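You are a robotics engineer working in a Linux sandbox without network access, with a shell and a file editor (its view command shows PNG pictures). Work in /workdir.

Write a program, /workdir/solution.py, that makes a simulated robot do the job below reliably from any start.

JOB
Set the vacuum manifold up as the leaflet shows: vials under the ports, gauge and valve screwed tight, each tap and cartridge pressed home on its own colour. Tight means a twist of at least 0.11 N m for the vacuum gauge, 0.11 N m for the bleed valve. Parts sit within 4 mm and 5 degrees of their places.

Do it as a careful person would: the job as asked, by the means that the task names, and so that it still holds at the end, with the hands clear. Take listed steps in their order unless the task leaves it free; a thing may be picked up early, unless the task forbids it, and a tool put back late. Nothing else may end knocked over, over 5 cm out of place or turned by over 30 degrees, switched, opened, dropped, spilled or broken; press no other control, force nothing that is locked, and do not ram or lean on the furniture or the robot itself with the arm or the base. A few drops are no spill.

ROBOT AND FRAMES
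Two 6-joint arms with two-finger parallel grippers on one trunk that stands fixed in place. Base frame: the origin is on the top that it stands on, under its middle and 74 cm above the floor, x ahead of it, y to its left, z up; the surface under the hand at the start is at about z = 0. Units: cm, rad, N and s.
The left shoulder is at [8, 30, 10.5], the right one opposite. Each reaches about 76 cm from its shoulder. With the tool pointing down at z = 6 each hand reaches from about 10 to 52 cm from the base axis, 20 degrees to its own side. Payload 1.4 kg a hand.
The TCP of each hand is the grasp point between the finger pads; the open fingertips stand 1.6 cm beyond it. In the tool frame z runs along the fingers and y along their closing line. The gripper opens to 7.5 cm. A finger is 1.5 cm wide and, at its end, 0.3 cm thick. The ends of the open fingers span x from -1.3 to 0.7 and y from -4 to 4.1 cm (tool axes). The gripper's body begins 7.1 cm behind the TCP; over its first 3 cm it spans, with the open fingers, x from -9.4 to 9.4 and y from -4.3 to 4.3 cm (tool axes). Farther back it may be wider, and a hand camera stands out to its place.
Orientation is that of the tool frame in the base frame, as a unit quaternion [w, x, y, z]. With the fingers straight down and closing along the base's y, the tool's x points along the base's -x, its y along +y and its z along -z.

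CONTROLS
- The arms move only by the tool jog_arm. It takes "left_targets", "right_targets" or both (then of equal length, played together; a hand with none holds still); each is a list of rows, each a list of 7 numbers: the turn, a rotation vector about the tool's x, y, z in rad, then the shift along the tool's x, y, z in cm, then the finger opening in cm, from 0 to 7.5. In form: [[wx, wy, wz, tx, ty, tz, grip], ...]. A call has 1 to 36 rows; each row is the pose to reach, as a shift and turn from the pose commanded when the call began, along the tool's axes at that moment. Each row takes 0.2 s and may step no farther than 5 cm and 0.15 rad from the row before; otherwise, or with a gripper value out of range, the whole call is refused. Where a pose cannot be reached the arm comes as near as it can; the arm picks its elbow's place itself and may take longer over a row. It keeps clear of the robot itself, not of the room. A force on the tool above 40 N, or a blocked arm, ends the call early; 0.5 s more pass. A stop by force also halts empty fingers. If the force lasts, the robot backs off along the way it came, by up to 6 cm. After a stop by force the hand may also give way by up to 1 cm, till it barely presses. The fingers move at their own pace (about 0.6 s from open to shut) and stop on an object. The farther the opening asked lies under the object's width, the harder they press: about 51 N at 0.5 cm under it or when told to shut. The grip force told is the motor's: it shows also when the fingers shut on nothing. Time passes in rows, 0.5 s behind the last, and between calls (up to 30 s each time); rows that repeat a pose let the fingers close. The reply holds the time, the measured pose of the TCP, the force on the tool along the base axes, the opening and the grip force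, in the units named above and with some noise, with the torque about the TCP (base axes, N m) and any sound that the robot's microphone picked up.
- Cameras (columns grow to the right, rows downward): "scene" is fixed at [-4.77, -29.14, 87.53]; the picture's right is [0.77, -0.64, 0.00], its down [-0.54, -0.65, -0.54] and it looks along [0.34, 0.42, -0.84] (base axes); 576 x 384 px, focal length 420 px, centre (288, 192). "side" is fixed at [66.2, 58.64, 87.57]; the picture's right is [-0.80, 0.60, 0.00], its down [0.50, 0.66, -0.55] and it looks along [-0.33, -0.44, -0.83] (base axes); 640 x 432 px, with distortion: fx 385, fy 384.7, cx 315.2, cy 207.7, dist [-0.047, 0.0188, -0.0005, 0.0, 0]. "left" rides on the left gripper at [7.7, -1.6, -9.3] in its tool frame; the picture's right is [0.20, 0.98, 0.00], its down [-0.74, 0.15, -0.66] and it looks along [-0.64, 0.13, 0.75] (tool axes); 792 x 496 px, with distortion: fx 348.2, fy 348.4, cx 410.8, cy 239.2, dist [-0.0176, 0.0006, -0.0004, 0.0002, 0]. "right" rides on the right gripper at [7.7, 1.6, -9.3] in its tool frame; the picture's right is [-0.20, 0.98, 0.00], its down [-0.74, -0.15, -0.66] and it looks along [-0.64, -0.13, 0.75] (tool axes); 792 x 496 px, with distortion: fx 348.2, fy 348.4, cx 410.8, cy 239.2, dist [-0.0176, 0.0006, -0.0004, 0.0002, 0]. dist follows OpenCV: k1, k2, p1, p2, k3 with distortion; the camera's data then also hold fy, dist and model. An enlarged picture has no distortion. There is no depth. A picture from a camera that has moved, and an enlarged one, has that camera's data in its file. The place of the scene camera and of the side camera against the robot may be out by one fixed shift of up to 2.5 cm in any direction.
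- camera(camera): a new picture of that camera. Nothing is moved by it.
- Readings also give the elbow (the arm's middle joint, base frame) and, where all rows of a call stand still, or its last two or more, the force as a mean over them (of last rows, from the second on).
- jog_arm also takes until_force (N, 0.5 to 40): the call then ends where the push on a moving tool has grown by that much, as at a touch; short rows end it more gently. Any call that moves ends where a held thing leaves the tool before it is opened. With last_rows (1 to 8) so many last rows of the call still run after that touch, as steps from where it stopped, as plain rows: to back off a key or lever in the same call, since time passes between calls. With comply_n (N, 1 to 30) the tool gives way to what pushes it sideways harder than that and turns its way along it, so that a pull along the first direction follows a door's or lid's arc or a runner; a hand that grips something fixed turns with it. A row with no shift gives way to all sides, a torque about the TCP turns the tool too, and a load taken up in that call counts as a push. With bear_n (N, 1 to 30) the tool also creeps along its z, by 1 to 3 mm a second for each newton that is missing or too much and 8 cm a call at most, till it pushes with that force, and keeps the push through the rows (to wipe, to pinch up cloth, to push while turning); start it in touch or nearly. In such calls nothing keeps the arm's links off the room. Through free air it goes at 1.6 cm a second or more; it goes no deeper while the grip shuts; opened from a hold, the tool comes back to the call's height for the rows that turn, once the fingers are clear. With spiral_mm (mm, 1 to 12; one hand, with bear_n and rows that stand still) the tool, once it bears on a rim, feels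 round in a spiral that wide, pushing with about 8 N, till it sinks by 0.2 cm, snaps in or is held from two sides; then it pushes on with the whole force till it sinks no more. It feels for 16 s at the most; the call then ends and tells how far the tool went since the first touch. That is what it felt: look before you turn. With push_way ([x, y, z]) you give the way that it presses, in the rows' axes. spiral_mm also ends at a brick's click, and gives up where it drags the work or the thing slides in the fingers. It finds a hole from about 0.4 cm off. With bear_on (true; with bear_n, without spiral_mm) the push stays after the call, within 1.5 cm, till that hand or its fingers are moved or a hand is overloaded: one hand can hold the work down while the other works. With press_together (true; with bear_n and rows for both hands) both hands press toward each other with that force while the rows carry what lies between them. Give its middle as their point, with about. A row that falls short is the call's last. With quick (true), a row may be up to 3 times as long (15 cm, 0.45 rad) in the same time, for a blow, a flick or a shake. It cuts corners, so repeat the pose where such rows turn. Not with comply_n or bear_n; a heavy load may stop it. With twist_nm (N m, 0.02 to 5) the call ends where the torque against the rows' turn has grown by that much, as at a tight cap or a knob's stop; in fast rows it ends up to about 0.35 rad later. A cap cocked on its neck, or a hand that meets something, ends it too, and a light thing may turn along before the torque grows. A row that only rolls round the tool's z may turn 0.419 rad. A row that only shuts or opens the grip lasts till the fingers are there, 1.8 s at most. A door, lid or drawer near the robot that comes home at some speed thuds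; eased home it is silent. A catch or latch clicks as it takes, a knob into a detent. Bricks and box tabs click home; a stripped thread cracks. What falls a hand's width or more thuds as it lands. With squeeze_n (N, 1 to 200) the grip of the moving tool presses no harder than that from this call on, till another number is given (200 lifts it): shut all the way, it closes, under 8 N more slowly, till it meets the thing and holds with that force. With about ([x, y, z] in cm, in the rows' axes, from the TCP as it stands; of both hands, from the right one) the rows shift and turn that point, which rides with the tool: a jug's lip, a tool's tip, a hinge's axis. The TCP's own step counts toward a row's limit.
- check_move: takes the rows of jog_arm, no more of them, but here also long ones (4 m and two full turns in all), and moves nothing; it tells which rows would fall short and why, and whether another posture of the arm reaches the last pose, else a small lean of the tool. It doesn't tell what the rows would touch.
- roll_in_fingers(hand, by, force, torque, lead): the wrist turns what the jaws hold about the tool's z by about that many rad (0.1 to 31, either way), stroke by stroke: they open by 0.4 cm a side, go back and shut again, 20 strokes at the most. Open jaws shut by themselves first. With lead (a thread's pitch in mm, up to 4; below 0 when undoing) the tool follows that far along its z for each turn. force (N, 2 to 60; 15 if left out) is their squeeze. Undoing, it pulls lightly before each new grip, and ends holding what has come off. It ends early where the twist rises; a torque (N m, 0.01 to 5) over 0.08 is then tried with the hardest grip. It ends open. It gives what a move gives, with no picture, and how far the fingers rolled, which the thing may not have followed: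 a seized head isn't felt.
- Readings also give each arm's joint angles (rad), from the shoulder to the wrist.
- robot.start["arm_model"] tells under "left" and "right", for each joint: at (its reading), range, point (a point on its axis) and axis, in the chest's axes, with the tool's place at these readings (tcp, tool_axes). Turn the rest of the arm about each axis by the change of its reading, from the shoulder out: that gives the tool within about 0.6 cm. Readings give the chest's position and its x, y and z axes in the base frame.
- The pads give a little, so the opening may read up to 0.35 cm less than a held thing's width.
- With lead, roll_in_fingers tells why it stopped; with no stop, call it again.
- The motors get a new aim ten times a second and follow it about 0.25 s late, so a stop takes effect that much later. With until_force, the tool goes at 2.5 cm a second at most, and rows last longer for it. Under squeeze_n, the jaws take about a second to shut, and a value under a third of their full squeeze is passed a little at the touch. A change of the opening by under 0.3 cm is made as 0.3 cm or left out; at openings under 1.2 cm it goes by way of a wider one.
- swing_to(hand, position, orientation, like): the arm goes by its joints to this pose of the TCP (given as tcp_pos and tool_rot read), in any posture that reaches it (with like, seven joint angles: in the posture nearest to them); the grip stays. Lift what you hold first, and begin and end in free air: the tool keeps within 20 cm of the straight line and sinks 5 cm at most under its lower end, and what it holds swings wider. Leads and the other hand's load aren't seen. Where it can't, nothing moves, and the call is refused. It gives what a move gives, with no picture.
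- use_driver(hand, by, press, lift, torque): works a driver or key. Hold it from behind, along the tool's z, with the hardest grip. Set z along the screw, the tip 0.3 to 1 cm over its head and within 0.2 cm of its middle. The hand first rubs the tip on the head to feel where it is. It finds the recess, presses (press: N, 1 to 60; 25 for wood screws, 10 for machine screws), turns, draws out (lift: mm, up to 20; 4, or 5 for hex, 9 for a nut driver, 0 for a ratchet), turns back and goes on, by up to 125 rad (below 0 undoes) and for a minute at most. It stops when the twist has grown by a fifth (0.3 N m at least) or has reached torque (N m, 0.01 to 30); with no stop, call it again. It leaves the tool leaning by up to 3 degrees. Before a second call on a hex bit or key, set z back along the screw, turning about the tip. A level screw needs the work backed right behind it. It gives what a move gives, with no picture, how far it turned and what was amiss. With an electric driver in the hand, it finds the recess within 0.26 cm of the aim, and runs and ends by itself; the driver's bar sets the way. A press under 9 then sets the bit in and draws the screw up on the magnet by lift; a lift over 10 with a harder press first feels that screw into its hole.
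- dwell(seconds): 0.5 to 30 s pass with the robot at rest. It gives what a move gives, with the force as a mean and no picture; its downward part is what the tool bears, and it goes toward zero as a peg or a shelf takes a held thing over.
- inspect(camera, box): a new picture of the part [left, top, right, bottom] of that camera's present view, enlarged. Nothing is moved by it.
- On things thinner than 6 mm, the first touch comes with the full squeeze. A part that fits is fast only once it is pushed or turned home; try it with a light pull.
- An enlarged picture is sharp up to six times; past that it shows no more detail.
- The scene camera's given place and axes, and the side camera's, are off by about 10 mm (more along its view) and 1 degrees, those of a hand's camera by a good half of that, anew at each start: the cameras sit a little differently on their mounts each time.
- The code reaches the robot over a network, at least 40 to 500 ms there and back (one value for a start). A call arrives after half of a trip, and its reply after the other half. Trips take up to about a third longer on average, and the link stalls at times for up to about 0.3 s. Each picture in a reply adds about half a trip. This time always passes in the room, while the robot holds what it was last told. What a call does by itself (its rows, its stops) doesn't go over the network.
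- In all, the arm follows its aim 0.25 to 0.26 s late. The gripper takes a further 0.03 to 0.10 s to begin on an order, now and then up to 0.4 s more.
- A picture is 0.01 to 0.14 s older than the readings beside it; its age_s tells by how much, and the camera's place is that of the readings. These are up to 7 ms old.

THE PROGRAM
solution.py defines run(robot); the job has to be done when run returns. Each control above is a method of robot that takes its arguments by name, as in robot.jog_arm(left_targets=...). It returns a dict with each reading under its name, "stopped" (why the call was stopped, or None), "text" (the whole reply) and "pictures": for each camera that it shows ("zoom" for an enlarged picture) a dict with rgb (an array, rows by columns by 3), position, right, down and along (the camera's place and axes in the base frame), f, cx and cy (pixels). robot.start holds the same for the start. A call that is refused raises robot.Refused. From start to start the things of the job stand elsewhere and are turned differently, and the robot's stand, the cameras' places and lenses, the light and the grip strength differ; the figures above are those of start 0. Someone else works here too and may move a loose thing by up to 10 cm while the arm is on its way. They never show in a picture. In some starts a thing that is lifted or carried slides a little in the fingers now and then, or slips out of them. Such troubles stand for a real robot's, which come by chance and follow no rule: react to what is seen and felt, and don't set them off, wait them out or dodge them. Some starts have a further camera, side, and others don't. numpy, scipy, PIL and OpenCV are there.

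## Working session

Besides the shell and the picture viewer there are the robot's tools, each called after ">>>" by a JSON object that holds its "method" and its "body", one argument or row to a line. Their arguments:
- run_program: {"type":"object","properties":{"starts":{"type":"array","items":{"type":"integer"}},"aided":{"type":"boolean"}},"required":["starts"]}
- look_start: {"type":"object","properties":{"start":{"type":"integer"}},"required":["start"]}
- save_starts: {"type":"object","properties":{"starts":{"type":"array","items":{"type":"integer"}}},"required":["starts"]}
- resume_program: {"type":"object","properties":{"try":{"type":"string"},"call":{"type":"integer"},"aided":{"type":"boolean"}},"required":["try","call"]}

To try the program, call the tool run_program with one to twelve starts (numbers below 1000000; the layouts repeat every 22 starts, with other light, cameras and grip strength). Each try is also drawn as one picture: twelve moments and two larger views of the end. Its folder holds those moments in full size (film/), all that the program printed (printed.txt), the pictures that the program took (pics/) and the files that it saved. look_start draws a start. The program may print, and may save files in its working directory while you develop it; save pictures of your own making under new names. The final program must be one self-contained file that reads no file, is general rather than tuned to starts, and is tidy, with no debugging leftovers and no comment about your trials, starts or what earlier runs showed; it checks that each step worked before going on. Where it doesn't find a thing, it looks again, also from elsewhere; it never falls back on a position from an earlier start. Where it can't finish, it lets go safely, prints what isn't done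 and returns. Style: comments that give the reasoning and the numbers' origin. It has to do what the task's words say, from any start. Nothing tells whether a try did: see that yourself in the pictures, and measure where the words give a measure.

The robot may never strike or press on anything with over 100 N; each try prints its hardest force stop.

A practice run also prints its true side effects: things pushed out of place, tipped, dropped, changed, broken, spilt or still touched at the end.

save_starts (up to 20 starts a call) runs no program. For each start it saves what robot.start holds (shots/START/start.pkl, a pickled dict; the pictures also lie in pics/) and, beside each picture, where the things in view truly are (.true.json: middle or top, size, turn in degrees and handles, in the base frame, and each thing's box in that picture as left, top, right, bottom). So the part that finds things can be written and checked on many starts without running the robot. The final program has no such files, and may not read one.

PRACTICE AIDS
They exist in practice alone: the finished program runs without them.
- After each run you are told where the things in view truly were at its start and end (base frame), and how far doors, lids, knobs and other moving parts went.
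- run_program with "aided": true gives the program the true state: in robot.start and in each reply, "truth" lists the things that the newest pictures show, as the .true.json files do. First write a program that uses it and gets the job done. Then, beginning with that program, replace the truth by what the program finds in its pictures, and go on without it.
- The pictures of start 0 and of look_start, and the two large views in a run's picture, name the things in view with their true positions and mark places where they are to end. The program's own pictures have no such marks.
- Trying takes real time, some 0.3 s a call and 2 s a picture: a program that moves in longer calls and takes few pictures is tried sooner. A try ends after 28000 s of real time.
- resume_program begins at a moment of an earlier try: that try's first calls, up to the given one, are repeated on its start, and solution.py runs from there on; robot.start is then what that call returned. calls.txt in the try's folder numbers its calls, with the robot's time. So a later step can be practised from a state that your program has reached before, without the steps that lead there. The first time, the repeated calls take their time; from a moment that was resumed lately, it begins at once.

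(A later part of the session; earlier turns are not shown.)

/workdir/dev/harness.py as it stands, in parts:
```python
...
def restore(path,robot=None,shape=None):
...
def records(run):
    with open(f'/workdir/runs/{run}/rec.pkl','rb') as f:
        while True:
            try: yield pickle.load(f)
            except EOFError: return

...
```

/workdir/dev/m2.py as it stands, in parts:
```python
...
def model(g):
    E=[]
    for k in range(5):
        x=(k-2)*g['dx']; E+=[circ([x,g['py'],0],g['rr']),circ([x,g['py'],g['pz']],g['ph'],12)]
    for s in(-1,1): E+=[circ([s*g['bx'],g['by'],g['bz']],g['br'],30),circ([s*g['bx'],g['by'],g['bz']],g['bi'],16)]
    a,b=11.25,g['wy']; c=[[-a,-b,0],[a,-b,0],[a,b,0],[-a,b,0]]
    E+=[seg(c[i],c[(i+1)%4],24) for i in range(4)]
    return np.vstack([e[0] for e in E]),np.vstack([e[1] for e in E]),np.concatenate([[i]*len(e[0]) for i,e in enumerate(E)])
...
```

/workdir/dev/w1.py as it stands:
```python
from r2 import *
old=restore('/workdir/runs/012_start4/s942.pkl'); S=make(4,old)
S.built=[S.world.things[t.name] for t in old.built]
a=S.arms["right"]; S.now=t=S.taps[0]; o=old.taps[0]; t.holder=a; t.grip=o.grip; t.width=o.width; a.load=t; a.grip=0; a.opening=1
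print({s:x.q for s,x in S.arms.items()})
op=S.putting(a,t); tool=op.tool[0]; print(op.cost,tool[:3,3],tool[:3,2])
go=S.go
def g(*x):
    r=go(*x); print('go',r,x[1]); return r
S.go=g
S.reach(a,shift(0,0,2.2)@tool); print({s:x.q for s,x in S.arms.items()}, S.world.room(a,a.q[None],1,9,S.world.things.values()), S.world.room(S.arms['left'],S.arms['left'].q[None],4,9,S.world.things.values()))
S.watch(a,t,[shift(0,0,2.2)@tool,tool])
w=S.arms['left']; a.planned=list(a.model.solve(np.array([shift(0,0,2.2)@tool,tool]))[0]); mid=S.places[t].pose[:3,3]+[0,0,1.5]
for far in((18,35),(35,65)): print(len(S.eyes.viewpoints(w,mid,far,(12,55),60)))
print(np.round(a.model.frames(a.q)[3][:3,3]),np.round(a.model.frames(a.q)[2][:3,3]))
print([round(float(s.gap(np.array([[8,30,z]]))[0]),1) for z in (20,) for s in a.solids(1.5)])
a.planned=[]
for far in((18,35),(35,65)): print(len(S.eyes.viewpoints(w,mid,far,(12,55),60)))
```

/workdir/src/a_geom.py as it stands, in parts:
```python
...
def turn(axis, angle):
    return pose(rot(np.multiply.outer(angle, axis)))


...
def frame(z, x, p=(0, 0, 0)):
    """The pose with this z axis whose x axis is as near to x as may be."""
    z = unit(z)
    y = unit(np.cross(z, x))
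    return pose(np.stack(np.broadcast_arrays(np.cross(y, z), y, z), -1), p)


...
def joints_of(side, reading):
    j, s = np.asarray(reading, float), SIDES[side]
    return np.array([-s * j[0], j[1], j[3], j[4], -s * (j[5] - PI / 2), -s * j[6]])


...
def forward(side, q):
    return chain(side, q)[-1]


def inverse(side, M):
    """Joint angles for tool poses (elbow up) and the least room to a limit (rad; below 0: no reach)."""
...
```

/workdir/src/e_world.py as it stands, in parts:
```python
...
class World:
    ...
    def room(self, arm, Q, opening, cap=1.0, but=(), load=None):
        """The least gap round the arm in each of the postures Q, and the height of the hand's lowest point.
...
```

```bash
cd /workdir/dev; cat >> w1.py <<'E'
n=20000; arm=w
around, up = RANDOM.uniform(-PI, PI, n), np.arcsin(RANDOM.uniform(*np.sin(np.radians((12,55))), n))
back = np.c_[np.cos(around) * np.cos(up), np.sin(around) * np.cos(up), np.sin(up)]
eyes = mid + back * RANDOM.uniform(18,50, (n, 1))
tools = frame(-back, RANDOM.normal(size=(n, 3)), eyes) @ turn(EX, -0.27) @ inv(arm.model.mount)
Q, reach = inverse(arm.side, tools)
k=(reach > 0.1) & (np.abs(Q[:, 4]) < 1.2) & (tools[:, 2, 2] < 0.2); print(k.mean(),(reach>.1).mean(),(reach>.05).mean()); Q=Q[k]
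gap,low=S.world.room(arm,Q,7.5,3); print((gap>=3).mean(),(gap>=1.5).mean(),(low>10.5).mean(), np.percentile(eyes[k],[5,50,95],axis=0))
E
python w1.py 2>&1 | tail -4
```

```text
0.01405 0.0152 0.0202
0.0 0.0 0.9252669039145908 [[10.44 15.08 18.58]
 [15.52 27.99 24.42]
 [21.66 38.95 28.43]]
```

```bash
cd /workdir/runs/012_start4; ls film | tr '\n' ' '; python - <<'E'
import cv2
im=cv2.imread('film.png'); print(im.shape); cv2.imwrite('/workdir/v/a.png',im[600:])
E
```

```text
00_0s.png 01_47s.png 02_112s.png 03_180s.png 04_303s.png 05_419s.png 06_650s.png 07_895s.png 08_1102s.png 09_1292s.png 10_1592s.png 11_1797s.png (1000, 1280, 3)
```

View /workdir/v/a.png

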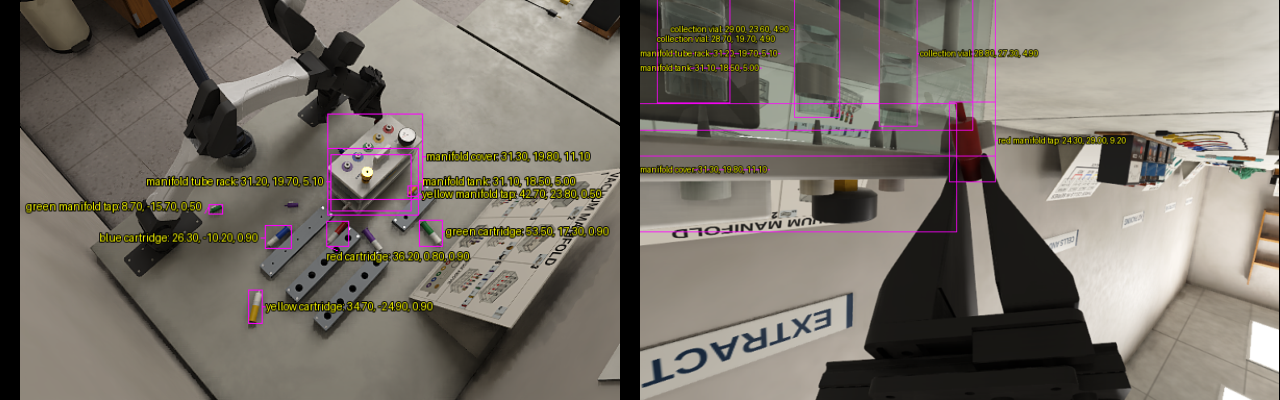

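```bash
cd /workdir/dev; python - <<'E'
from harness import *
from m_job import *
S=restore('/workdir/runs/012_start4/s1011.pkl'); print((S.arms['right'].lag*1e3).round().T); print((S.arms['left'].lag*1e3).round().T)
np.set_printoptions(precision=3)
last=None
for n,name,k,o,*_ in records('012_start4'):
    if 'right_targets' in k and (950<=n<=952 or 1003<=n<=1008):
        q=joints_of('right',o['right_joint angles']); M=forward('right',q); r=np.array(k['right_targets'])
        print(n,len(r),'cmd',M[:3,:3]@r[-1,3:6],'moved',None if last is None else (M[:3,3]-forward('right',last)[:3,3]),'dq',None if last is None else ((q-last)*1e3).round(),o['right_wrist_force']); last=q
E
```

```text
[[  3.  13.  14.  18.  11.  12.]
 [ -2.  -1.   6.  -5.   2.   0.]
 [  0. -20. -10.  -0.   0.   0.]]
[[  6.  13.  15.  13.  13.  17.]
 [  1.  16. -44.  69. -20.  -9.]
 [  0. -51. -14. -16.   0.   0.]]
950 2 cmd [-0.482  0.267 -0.029] moved None dq None [-1.4, -0.4, 1.5]
951 2 cmd [ 0.42  -0.301  0.04 ] moved [ 0.141 -0.119 -0.032] dq [ 0.  0.  0.  2. 11.  1.] [-0.1, -1.5, 2.8]
952 7 cmd [-0.039  0.416 -1.776] moved [ 0.009  0.086 -1.239] dq [  2.  18.  48. -92.   3. -14.] [-1.5, -1.3, 5.9]
1005 3 cmd [-0.932  0.013  4.711] moved [-0.32   0.253  1.57 ] dq [  5. -16. -42.  59.   0.  18.] [0.1, -0.7, -4.8]
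1006 2 cmd [-0.295  0.178 -0.08 ] moved [-0.241  0.057 -0.278] dq [ -1.   0.  -2.  16. -19.   2.] [0.1, -0.2, -4.0]
1007 2 cmd [-0.014 -0.053  0.086] moved [-0.008 -0.028  0.155] dq [ 0. -3.  0.  1.  0.  0.] [0.0, 0.6, -2.5]
1008 8 cmd [ 0.474 -0.292 -4.516] moved [ 0.203 -0.256 -0.97 ] dq [  1.   8.  51. -83.  16. -18.] [0.0, -0.2, 3.6]
```

```bash
cd /workdir; ls; wc -l src/*.py dev/*.py
```

```text
dev
dump.py
dump2.py
pics
runs
shots
solution.py
src
start0
tools_montage.py
v
   195 src/a_geom.py
   332 src/b_vision.py
   202 src/c_shapes.py
   165 src/d_calib.py
   159 src/e_world.py
   176 src/f_arm.py
   230 src/g_plan.py
   144 src/h_eyes.py
   276 src/i_find.py
   281 src/j_survey.py
   167 src/k_hands.py
   191 src/l_fit.py
   218 src/m_job.py
    52 dev/dv.py
    13 dev/e1.py
    69 dev/exp0.py
    37 dev/f1.py
    25 dev/f2.py
    27 dev/f3.py
    27 dev/f3b.py
    15 dev/fake.py
    24 dev/g1.py
    58 dev/g2.py
    27 dev/g3.py
    21 dev/g4.py
    66 dev/g5.py
    18 dev/g6.py
    22 dev/g7.py
    11 dev/g8.py
     7 dev/h1.py
    23 dev/h2.py
    78 dev/harness.py
    20 dev/k1.py
    52 dev/kin0.py
     8 dev/ld.py
     7 dev/m1.py
    80 dev/m2.py
    13 dev/m3.py
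    57 dev/m4.py
    36 dev/m5.py
    13 dev/m6.py
    16 dev/o1.py
    31 dev/p1.py
    32 dev/p10.py
     8 dev/p2.py
    15 dev/p3.py
    16 dev/p4.py
     9 dev/p5.py
     7 dev/p6.py
    13 dev/p7.py
    11 dev/p8.py
    12 dev/p9.py
    25 dev/q1.py
    13 dev/q2.py
     9 dev/r1.py
    31 dev/r2.py
     8 dev/s1.py
    11 dev/s2.py
    11 dev/s3.py
    18 dev/s4.py
    11 dev/sol_job.py
    21 dev/sv.py
     7 dev/t1.py
    13 dev/t2.py
    29 dev/tv.py
    24 dev/vis0.py
    26 dev/w1.py
  4069 total
```

```bash
cd /workdir/src; cat a_geom.py e_world.py f_arm.py
```

```text
import functools
import itertools
import os
os.environ.setdefault("OPENBLAS_NUM_THREADS", "1")      # the matrices are small: threads only cost time

import cv2
import numpy as np
from scipy import ndimage
from scipy.optimize import least_squares
from scipy.spatial.transform import Rotation

cv2.setNumThreads(1)
PI = np.pi
EX, EY, EZ = np.eye(3)
norm = np.linalg.norm


# ======================================================================================
# Poses (4 x 4, cm). A twist is [turn x y z, shift x y z]. All of it works on stacks too.
# ======================================================================================

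def unit(v):
    v = np.asarray(v, float)
    return v / np.maximum(norm(v, axis=-1, keepdims=True), 1e-12)


def skew(v):
    v = np.asarray(v, float)
    S = np.zeros(v.shape[:-1] + (3, 3))
    S[..., 2, 1], S[..., 0, 2], S[..., 1, 0] = v[..., 0], v[..., 1], v[..., 2]
    return S - np.swapaxes(S, -1, -2)


def rot(v):
    """Rotation matrix of a rotation vector."""
    v = np.asarray(v, float)
    angle = norm(v, axis=-1)[..., None, None]
    S = skew(unit(v))
    return np.eye(3) + np.sin(angle) * S + (1 - np.cos(angle)) * (S @ S)


def pose(R=np.eye(3), p=(0, 0, 0)):
    R, p = np.asarray(R, float), np.asarray(p, float)
    M = np.zeros(np.broadcast_shapes(R.shape[:-2], p.shape[:-1]) + (4, 4))
    M[..., :3, :3], M[..., :3, 3], M[..., 3, 3] = R, p, 1
    return M


def shift(*p):
    return pose(p=p[0] if len(p) == 1 else p)


def turn(axis, angle):
    return pose(rot(np.multiply.outer(angle, axis)))


def flat(x, y, yaw=0.0, z=0.0):
    return shift(x, y, z) @ turn(EZ, yaw)


def yaw_of(M):
    return np.arctan2(M[..., 1, 0], M[..., 0, 0])


def wrap(angle):
    return (angle + PI) % (2 * PI) - PI


def inv(M):
    R = np.swapaxes(M[..., :3, :3], -1, -2)
    return pose(R, -(R @ M[..., :3, 3:])[..., 0])


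def trued(M):
    """The pose with its axes square again. Without this, rounding errors grow with each product of M and inv(M)."""
    u, _, v = np.linalg.svd(M[:3, :3])
    return pose(u @ v, M[:3, 3])


def apply(M, P):
    """Points (n x 3) moved by a pose, or by each of a stack of poses."""
    P = np.asarray(P, float)
    if P.ndim == 1:
        return M[..., :3, :3] @ P + M[..., :3, 3]
    return P @ np.swapaxes(M[..., :3, :3], -1, -2) + M[..., None, :3, 3]


def from_twist(v):
    v = np.asarray(v, float)
    return pose(rot(v[..., :3]), v[..., 3:])


def to_twist(M):
    turns = Rotation.from_matrix(M[..., :3, :3].reshape(-1, 3, 3)).as_rotvec()
    return np.concatenate([turns.reshape(M.shape[:-2] + (3,)), M[..., :3, 3]], -1)


def adjoint(M):
    """Takes a small twist in the frame M to the same motion in the frame that M is given in."""
    A = np.zeros(M.shape[:-2] + (6, 6))
    A[..., :3, :3] = A[..., 3:, 3:] = M[..., :3, :3]
    A[..., 3:, :3] = skew(M[..., :3, 3]) @ M[..., :3, :3]
    return A


def frame(z, x, p=(0, 0, 0)):
    """The pose with this z axis whose x axis is as near to x as may be."""
    z = unit(z)
    y = unit(np.cross(z, x))
    return pose(np.stack(np.broadcast_arrays(np.cross(y, z), y, z), -1), p)


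def angle_between(a, b):
    return np.arccos(np.clip((unit(a) * unit(b)).sum(-1), -1, 1))


def spread(turns, shifts):
    """Covariance of a twist from its standard deviations (degrees, cm), each one number or three."""
    return np.diag(np.r_[np.radians(np.broadcast_to(turns, 3)), np.broadcast_to(shifts, 3)] ** 2)


# ======================================================================================
# The arms as drawn. Lengths and limits are read off robot.start["arm_model"].
# q = base yaw, shoulder, elbow, wrist pitch, wrist yaw, roll; all zero points the arm up.
# ======================================================================================

SIDES = {"left": 1, "right": -1}
UPPER, FORE, FORE_BEND, WRIST = 26.4, 25.224, 0.2402, 7.4
TCP_OFFSET = np.array([4.4, 0, 16.63])                  # from where the last two axes cross
LINKS = np.array([[6, 30, 10.5], [2, 0, 0], [0, 0, UPPER],
                  [-FORE * np.sin(FORE_BEND), 0, FORE * np.cos(FORE_BEND)], [0, 0, WRIST], [0, 0, 0]])
AXES = [2, 1, 1, 1, 0, 2]
Q_LOW = np.array([-2.583, -1.535, 0.035, -1.535, -1.535, -2.059])
Q_HIGH = np.array([2.583, 2.059, 3.054, 1.535, 1.535, 2.059])


def joints_of(side, reading):
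    j, s = np.asarray(reading, float), SIDES[side]
    return np.array([-s * j[0], j[1], j[3], j[4], -s * (j[5] - PI / 2), -s * j[6]])


def reading_of(side, q):
    s = SIDES[side]
    return [float(v) for v in (-s * q[0], q[1], 0, q[2], q[3], PI / 2 - s * q[4], -s * q[5])]


def chain(side, q, flaws=None):
    """Frames of the six links and of the tool. flaws: a small pose error before each joint."""
    q = np.asarray(q, float)
    frames, M = [], np.eye(4)
    for j, axis in enumerate(AXES):
        step = shift(LINKS[j] * [1, SIDES[side], 1])
        J = np.zeros(q.shape[:-1] + (4, 4))
        a, b = (axis + 1) % 3, (axis + 2) % 3
        J[..., axis, axis] = J[..., 3, 3] = 1
        J[..., a, a] = J[..., b, b] = np.cos(q[..., j])
        J[..., b, a] = np.sin(q[..., j])
        J[..., a, b] = -J[..., b, a]
        M = M @ (step if flaws is None else step @ flaws[j]) @ J
        frames.append(M)
    return frames + [M @ shift(TCP_OFFSET)]


def forward(side, q):
    return chain(side, q)[-1]


def inverse(side, M):
    """Joint angles for tool poses (elbow up) and the least room to a limit (rad; below 0: no reach)."""
    R = M[..., :3, :3]
    W = M[..., :3, 3] - R @ TCP_OFFSET - LINKS[0] * [1, SIDES[side], 1]
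    yaw = np.arctan2(W[..., 1], W[..., 0])
    c, s = np.cos(yaw), np.sin(yaw)
    ahead = c[..., None] * R[..., 0, :] + s[..., None] * R[..., 1, :]      # rows of R in the arm's plane
    across = c[..., None] * R[..., 1, :] - s[..., None] * R[..., 0, :]
    swing = -np.arcsin(np.clip(across[..., 2], -1, 1))
    pitch = (np.arctan2(ahead[..., 2], R[..., 2, 2]) + 1.2) % (2 * PI) - 1.2
    roll = np.arctan2(across[..., 0], across[..., 1])
    r = np.hypot(W[..., 0], W[..., 1]) - LINKS[1, 0] - WRIST * np.sin(pitch)
    h = W[..., 2] - WRIST * np.cos(pitch)
    cos = (r * r + h * h - UPPER ** 2 - FORE ** 2) / (2 * UPPER * FORE)
    bend = np.arccos(np.clip(cos, -1, 1))
    shoulder = np.arctan2(r, h) - np.arctan2(FORE * np.sin(bend), UPPER + FORE * np.cos(bend))
    q = np.stack([yaw, shoulder, bend + FORE_BEND, pitch - shoulder - bend - FORE_BEND, swing, roll], -1)
    room = np.minimum(q - Q_LOW, Q_HIGH - q).min(-1)
    # A nearly straight elbow, or a wrist near the base axis, makes the joints race: count both as limits.
    return q, np.minimum.reduce([room, (0.97 - cos) * 2, (np.hypot(W[..., 0], W[..., 1]) - 7) / 20])


def jacobian(side, q, point=(0, 0, 0)):
    """Turn (rad) of the tool and shift (cm) of a point on it, along the base axes, for a radian of each joint."""
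    F = chain(side, q)
    axes = np.stack([M[..., :3, axis] for M, axis in zip(F, AXES)], -1)
    levers = np.stack([apply(F[-1], point) - M[..., :3, 3] for M in F[:6]], -1)
    return np.concatenate([axes, np.cross(axes, levers, axis=-2)], -2)
from d_calib import *  #dev


# ======================================================================================
# The things on the bench, the hand as a cloud of balls, and the room between them
# ======================================================================================

class Thing:
    """Something on the bench. pose is None while it is not known where it is."""

    def __init__(self, name, shape, kind=None, colour=None):
        self.name, self.shape, self.kind, self.colour = name, shape, kind or name, colour
        self.holder = self.grip = None      # the arm that has it, and the tool's pose in the thing's frame
        self.width = 0.0                    # between the jaws that hold it
        self.pose = self.mark = None
        self.failed = []                    # hands and tool poses with which a try went wrong
        self.score = 0.0                    # the share of its edges that showed when it was found

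    @property
    def pose(self):
        return self._pose

    @pose.setter
    def pose(self, M):
        self._pose, self.solids = None, []
        if M is not None:
            self._pose = trued(M)
            self.solids, self.last_seen = self.shape.placed(self._pose), M[:3, 3]

    def balls(self):
        """Balls (x, y, z, radius) that fill its solids, or for a plate line its rim."""
        out = []
        for s in self.shape.solids:
            a, b, h = s.half
            if not s.is_round:
                r = min(h, 0.5)
                P = rectangle(span(max(a - r, 0)), span(max(b - r, 0)), r - h, int(a * 2) + 1, int(b * 2) + 1, corner=-0.2)
            elif h < 0.6 * a:
                r = max(h, 0.2)
                P = circle(0, 0, 0, max(a - r, 0), 10)
            else:
                r, P = a, line([0, 0, min(a / 2 - h, -0.01)], [0, 0, max(h - a / 2, 0.01)], int(2 * h / a))
            out.append(np.c_[apply(s.M, P[:, :3]), np.full(len(P), r)])
        return np.vstack(out)


# A finger's outline, measured in the hand's own pictures: z, its edge toward -x, and its thickness there.
# The other edge is straight, at x = 0.74, and the pad is flat.
FINGER = np.array([[-6.7, -9.4, 2.4], [-5.5, -9.4, 2.4], [-3.7, -5.0, 1.6], [-1.5, -2.8, 0.7], [0.1, -1.35, 0.42],
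                   [1.07, -0.54, 0.27], [TIP, -0.3, 0.25]])
FINGER_BACK = 0.74


def finger_balls():
    """One finger, with its pad in the plane y = 0."""
    out, z = [], TIP - 0.125
    while z > -6:
        edge, thick = (np.interp(z, FINGER[:, 0], FINGER[:, k]) for k in (1, 2))
        r = thick / 2
        count = 2 + int((FINGER_BACK - edge - thick) / max(thick, 0.4))
        out += [(x, r, z, r) for x in np.linspace(edge + r, FINGER_BACK - r, count)]
        if r > 0.25:        # the balls round the edges off: put the edges back
            out += [(edge + 0.1, 0.1, z, 0.1), (FINGER_BACK - 0.1, thick - 0.1, z, 0.1), (FINGER_BACK - 0.1, 0.1, z, 0.1)]
        z -= 0.3 + 0.3 * thick
    return np.array(out)


FINGER_BALLS = finger_balls()


@functools.lru_cache(maxsize=64)
def hand_balls(side, opening):
    """Fingers, rail, motor and camera. What is far from the fingertips is made fatter, as it errs more."""
    y = -2.0 * SIDES[side]
    rail = [(x, v, -7.9, 1.5) for x in np.linspace(-8.5, -0.3, 6) for v in np.linspace(-3.2, 3.2, 5)]
    motor = [(-4.4, 0, z, 3.6) for z in (-11.5, -14, -16.6)] + [(-8.3, v, -10, 1.8) for v in (-1.5, 1.5)]
    camera = [(x, y + v, z, 1.6) for x, z in ((8.6, -10.5), (9.7, -11.5), (8.6, -12.2)) for v in (-1.1, 1.1)]
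    stalk = [(x, y * x / 9, -12, 2.0) for x in (0.5, 3, 5.5)]
    fingers = [(FINGER_BALLS + [0, opening / 2, 0, 0]) * [1, s, 1, 1] for s in (-1, 1)]
    balls = np.vstack([*fingers, rail, motor, camera, stalk])
    balls[:, 3] += 0.03 * np.maximum(-1.5 - balls[:, 2], 0)
    return balls


@functools.lru_cache(maxsize=64)
def hand_solids(opening):
    """What of the hand hides things from a camera."""
    out = [box((-9.6, 0.8), span(4), (-9, -6.7)), cone(-20, -9, 3.2, x=-4.4)]
    for z0, z1 in ((0.5, TIP), (-0.3, 0.5), (-1.5, -0.3), (-2.6, -1.5), (-3.8, -2.6), (-6.7, -3.8)):
        edge, thick = (np.interp(z0, FINGER[:, 0], FINGER[:, k]) for k in (1, 2))
        out += [box((edge, FINGER_BACK), span(thick / 2, s * (opening + thick) / 2), (z0, z1)) for s in (-1, 1)]
    return out


def room_between(solids, P, radii, cap):
    """The least gap, up to cap, between the solids and each set of balls (P: sets x balls x 3)."""
    least = np.full(P.shape[:2], float(cap)).ravel()
    points, reach = P.reshape(-1, 3), np.tile(radii, len(P))
    low, high = (points - reach[:, None] - cap).T.copy(), (points + reach[:, None] + cap).T.copy()
    first, last = low.min(1, initial=np.inf), high.max(1, initial=-np.inf)
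    for s in solids:
        a, b = s.centre - s.extent, s.centre + s.extent
        if (a < last).all() and (b > first).all():
            near = np.flatnonzero((low[2] < b[2]) & (low[1] < b[1]) & (high[1] > a[1]))
            near = near[(low[0, near] < b[0]) & (high[0, near] > a[0]) & (high[2, near] > a[2])]
            if len(near):
                least[near] = np.minimum(least[near], s.gap(points[near]) - reach[near])
    return least.reshape(P.shape[:2]).min(1)


LINK_RADIUS = 4.6


def furniture():
    """The arms' feet and plates, and the scene camera's stand, as the side camera shows them."""
    out = [cone(0, 7, 6.5), rod(np.array([0, 0, 5.0]), np.array([-6, -6, 60]), 5)]
    for s in SIDES.values():
        out += [box((1, 10.8), span(10.5, 30 * s), (0, 1)), cone(0, 14, 5.2, x=6, y=30 * s)]
    return out


class World:
    def __init__(self):
        self.things, self.arms, self.fixed = {}, {}, furniture()

    def add(self, thing):
        self.things[thing.name] = thing
        return thing

    def solids(self, but=()):
        return [s for t in self.things.values() if t not in but and t.holder is None for s in t.solids]

    def screens(self, picture, but=()):
        """All that can hide a thing in this picture. Glass hides nothing."""
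        return picture.robot + [s for t in self.things.values() if t not in but and t.holder is None
                                and t.kind not in ("tank", "vial", "unseen") for s in t.solids]

    def room(self, arm, Q, opening, cap=1.0, but=(), load=None):
        """The least gap round the arm in each of the postures Q, and the height of the hand's lowest point.
        load: balls that it carries (tool frame)."""
        F = arm.model.frames(Q)
        balls = hand_balls(arm.side, round(float(opening), 1))
        balls = balls if load is None else np.vstack([balls, load])
        P = apply(F[-1], balls[:, :3])
        shoulder, elbow, wrist, hand = (F[k][:, None, :3, 3] for k in (1, 2, 3, 4))
        t = np.linspace(0, 1, 7)[:, None]
        links = np.concatenate([shoulder + t[3:] * (elbow - shoulder), elbow + t[1:] * (wrist - elbow), hand], 1)
        others = [s for other in self.arms.values() if other is not arm and other not in but
                  for q in (other.q, *other.planned) for s in other.solids(1.5, q)]
        gap = room_between(self.fixed + others + self.solids(but), np.concatenate([P, links], 1),
                           np.r_[balls[:, 3], np.full(links.shape[1], LINK_RADIUS)], cap)
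        # The hand, and above all its camera, can also meet its own arm.
        big = (balls[:, 3] > 1) & (balls[:, 3] < 3)
        for a, b, size in ((shoulder, elbow, LINK_RADIUS), (elbow, wrist, LINK_RADIUS - 1)):
            along = np.clip(((P[:, big] - a) * (b - a)).sum(2) / ((b - a) ** 2).sum(2), 0, 1)
            own = norm(P[:, big] - a - along[..., None] * (b - a), axis=2) - balls[big, 3] - size
            gap = np.minimum(gap, np.where(own.min(1) < 0, own.min(1), cap))
        return gap, (P[..., 2] - balls[:, 3] - 0.2 * (balls[:, 3] > 1)).min(1)
from e_world import *  #dev


# ======================================================================================
# Moving a soft arm with friction to a fraction of a millimetre
# ======================================================================================

# Measured on the arms, joint by joint.
STIFFNESS = np.array([80, 80, 80, 10, 10, 10.0])                        # N m for each rad that a joint lags
PLAY = np.array([0.0039, 0.001, 0.0004, 0.0012, 0.0015, 0.0021])        # rad by which a link trails its motor
# A motor trails its aim (rad) by its friction, by an offset, and by a sag that grows with the lever of the weight.
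LAG = np.array([[0.006, 0, 0], [0.012, 0.016, -0.045], [0.017, 0.008, -0.015], [0.016, 0, 0], [0.015, 0, 0], [0.015, 0, 0]])
SCATTER = 0.0035        # rad. Joints stick and slip, so any move ends about this far off, and no smaller one can be made.


class Trouble(Exception):
    """A step did not go as planned. The job looks again and tries anew."""


class NoWay(Trouble):
    """A move that cannot be made. Nothing has moved."""


class Stopped(Trouble):
    """The robot has ended a move early."""


class Arm:
    """q: the joints' angles less their play. aim: the joints of the pose that was last commanded."""

    def __init__(self, robot, model):
        self.robot, self.model, self.side = robot, model, model.side
        self.lag, self.lag_doubt = LAG.copy(), np.tile(np.diag([0.002, 0.006, 0.02]) ** 2, (6, 1, 1))
        self.way = np.zeros(6)
        self.q = self.read = self.aim = joints_of(self.side, robot.start[self.side + "_joint angles"])
        self.grip, self.adrift, self.load = 7.5, True, None
        self.planned = []                   # postures that the other arm is to keep clear of
        self.take(robot.start)

    def take(self, reply):
        read = joints_of(self.side, reply[self.side + "_joint angles"])
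        pull = (self.aim - self.sag(read) - read) / self.lag[:, 0]
        moved = read - self.read
        self.way = np.where((np.abs(pull) > 0.6) & (np.abs(moved) > 2 * PLAY), np.sign(pull),
                            np.clip(self.way + moved / PLAY, -1, 1))
        self.read, self.q = read, read - PLAY * self.way
        self.opening = reply[self.side + "_opening"]
        self.force = np.array(reply[self.side + "_wrist_force"])
        self.reply = reply

    @property
    def tool(self):
        return self.model.tool(self.q)

    def lag_terms(self, q, way):
        return np.c_[way, np.ones(6), np.r_[0, self.model.weight(q), 0, 0]]

    def sag(self, q):
        return (self.lag * self.lag_terms(q, np.zeros(6))).sum(1)

    def solids(self, margin=0.0, q=None):
        F = self.model.frames(self.q if q is None else q)
        out = [rod(F[k][:3, 3], F[k + 1][:3, 3], LINK_RADIUS + margin) for k in (1, 2, 3)]
        out += [cone(-LINK_RADIUS - margin, LINK_RADIUS + margin, LINK_RADIUS + margin).moved(F[k]) for k in (2, 3, 4)]
        if margin:
            if self.load is not None:
                out += self.load.shape.placed(F[-1] @ inv(self.load.grip))
            return out + [box((-9.6 - margin, 11 + margin), span(6 + margin), (-17, TIP + margin)).moved(F[-1])]
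        return out + [s.moved(F[-1]) for s in hand_solids(round(self.opening, 1)) + [box((0, 10.6), span(3.6), (-13, -9.7))]]

    def anchor(self, q=None):
        """Rows count from the commanded pose, which is not told after a stop. A swing sets it anew."""
        q = np.clip(self.read + self.sag(self.read) if q is None else q, Q_LOW, Q_HIGH)
        M = forward(self.side, q)
        reply = self.robot.swing_to(hand=self.side, position=M[:3, 3].tolist(), like=reading_of(self.side, q),
                                    orientation=np.roll(Rotation.from_matrix(M[:3, :3]).as_quat(), 1).tolist())
        self.aim = q
        self.take(reply)
        self.adrift = np.abs(self.read - q).max() > 0.08

    def send(self, aims, **options):
        """Command these joint angles, one row each, with more rows between them where a step is too long."""
        aims = np.vstack([self.aim, aims])
        while True:
            poses = forward(self.side, aims)
            steps = to_twist(inv(poses[:-1]) @ poses[1:])
            long = np.flatnonzero((norm(steps[:, :3], axis=1) > 0.135) | (norm(steps[:, 3:], axis=1) > 4.8))
            if not len(long):
                break
            aims = np.insert(aims, long + 1, (aims[long] + aims[long + 1]) / 2, 0)
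        at = 0
        while at < len(aims) - 1:
            rows = to_twist(inv(poses[at]) @ poses[at:at + 37])
            fits = norm(np.diff(rows[:, :3], axis=0), axis=1) < 0.149      # far round, rotation vectors part faster
            rows = rows[1:1 + (len(fits) if fits.all() else fits.argmin())]
            reply = self.robot.jog_arm(**{self.side + "_targets": np.c_[rows, np.full(len(rows), self.grip)].tolist()},
                                       **options)
            at += len(rows)
            self.aim = aims[at]
            self.take(reply)
            if reply["stopped"]:
                self.aim, self.adrift = self.read, True
                raise Stopped(f"the {self.side} arm stopped: {reply['stopped']}")

    def follow(self, Q, free=True, **options):
        """Lead the joints through the angles Q, each by as much as it trails. free: nothing will be touched."""
        lead = self.lag[:, 0] + PLAY
        start = last = self.q
        way, aims = np.clip((self.aim - self.sag(start) - start) / lead, -1, 1), []
        for q in Q:
            way, last = np.clip(way + 2 * (q - last) / SCATTER, -1, 1), q
            aims.append(q + self.sag(q) + lead * way)
        self.send(aims, **options)
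        if free:        # a Kalman filter for each joint learns its lag from where it has come to rest
            travelled = np.abs(np.array(Q) - start).max(0)
            self.lag_doubt[:, 1, 1] += (0.002 + 0.01 * min(travelled.max(), 0.4)) ** 2
            for j, terms in enumerate(self.lag_terms(self.read, way)):
                miss = self.aim[j] - self.read[j] - self.lag[j] @ terms
                if abs(way[j]) == 1 and travelled[j] > SCATTER and abs(miss) < 0.04:
                    shared = self.lag_doubt[j] @ terms
                    gain = shared / (terms @ shared + SCATTER ** 2)
                    self.lag[j] += gain * miss
                    self.lag_doubt[j] -= np.outer(gain, shared)

    def line(self, M, step=0.5):
        """Joint angles along the straight line from the tool's pose to M."""
        move = to_twist(inv(self.tool) @ M)
        count = int(max(norm(move[3:]) / step, norm(move[:3]) / (0.08 * step))) + 1
        Q, room = self.model.solve(self.tool @ from_twist(np.outer(np.arange(1, count + 1) / count, move)))
        if room[-1] < -0.03:
            raise NoWay(f"the {self.side} arm cannot reach there")
        return np.clip(Q, Q_LOW, Q_HIGH)

    def move(self, M, step=0.5, free=True):
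        if self.adrift:
            self.anchor()
        self.follow(self.line(M, step), free)

    def miss(self, M, point):
        """How far a point on the tool is from where it would be at the tool pose M."""
        return apply(self.tool, point) - apply(M, point)

    def settle(self, M, point, within, tries, height=0.3, free=True):
        """Bring a point on the tool to where it is at the tool pose M. height: how much that counts against sideways.
        Each joint that moves brings its scatter in, so only those are moved that do more good than that."""
        weights = np.array([4, 4, 4, 1, 1, height])
        for _ in range(tries):
            error = np.r_[to_twist(M @ inv(self.tool))[:3], -self.miss(M, point)] * weights
            if norm(error) < within:
                break
            J, steps = jacobian(self.side, self.q, point) * weights[:, None], []
            for used in np.array(list(itertools.product((0, 1), repeat=6)))[1:]:
                step = np.linalg.solve((J * used).T @ (J * used) + np.eye(6), (J * used).T @ error)
                steps.append((norm(error - J @ step) ** 2 + norm(0.7 * SCATTER * J * used) ** 2, step))
            left, step = min(steps, key=lambda s: s[0])
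            if left > norm(error) ** 2:
                break
            self.follow([np.clip(self.q + step, Q_LOW, Q_HIGH)] * 2, free)
        return self.miss(M, point)

    def wound_up(self, q, force, point):
        """The aim that presses with a force (N, base axes) at a point on the tool. Each joint is wound up
        by its own share of the torque, so no part of the push goes sideways."""
        wind = jacobian(self.side, q, point)[3:].T @ force / 100 / STIFFNESS
        return q + self.sag(q) + wind + np.clip(wind / 0.01, -1, 1) * self.lag[:, 0] / 2

    def push(self, force, point, rows=4):
        """Press straight down with a point of the tool that is in touch. With no force, this eases the arm."""
        if self.adrift:
            self.anchor()
        aim = self.wound_up(self.q, -force * EZ, point)
        self.send(np.vstack([self.aim + np.outer(np.arange(1, rows + 1) / rows, aim - self.aim), aim]))

    def set_grip(self, opening, squeeze=None):
        self.grip = float(np.clip(opening, 0, 7.5))
        self.send([self.aim] * 2, **({} if squeeze is None else {"squeeze_n": squeeze}))
```

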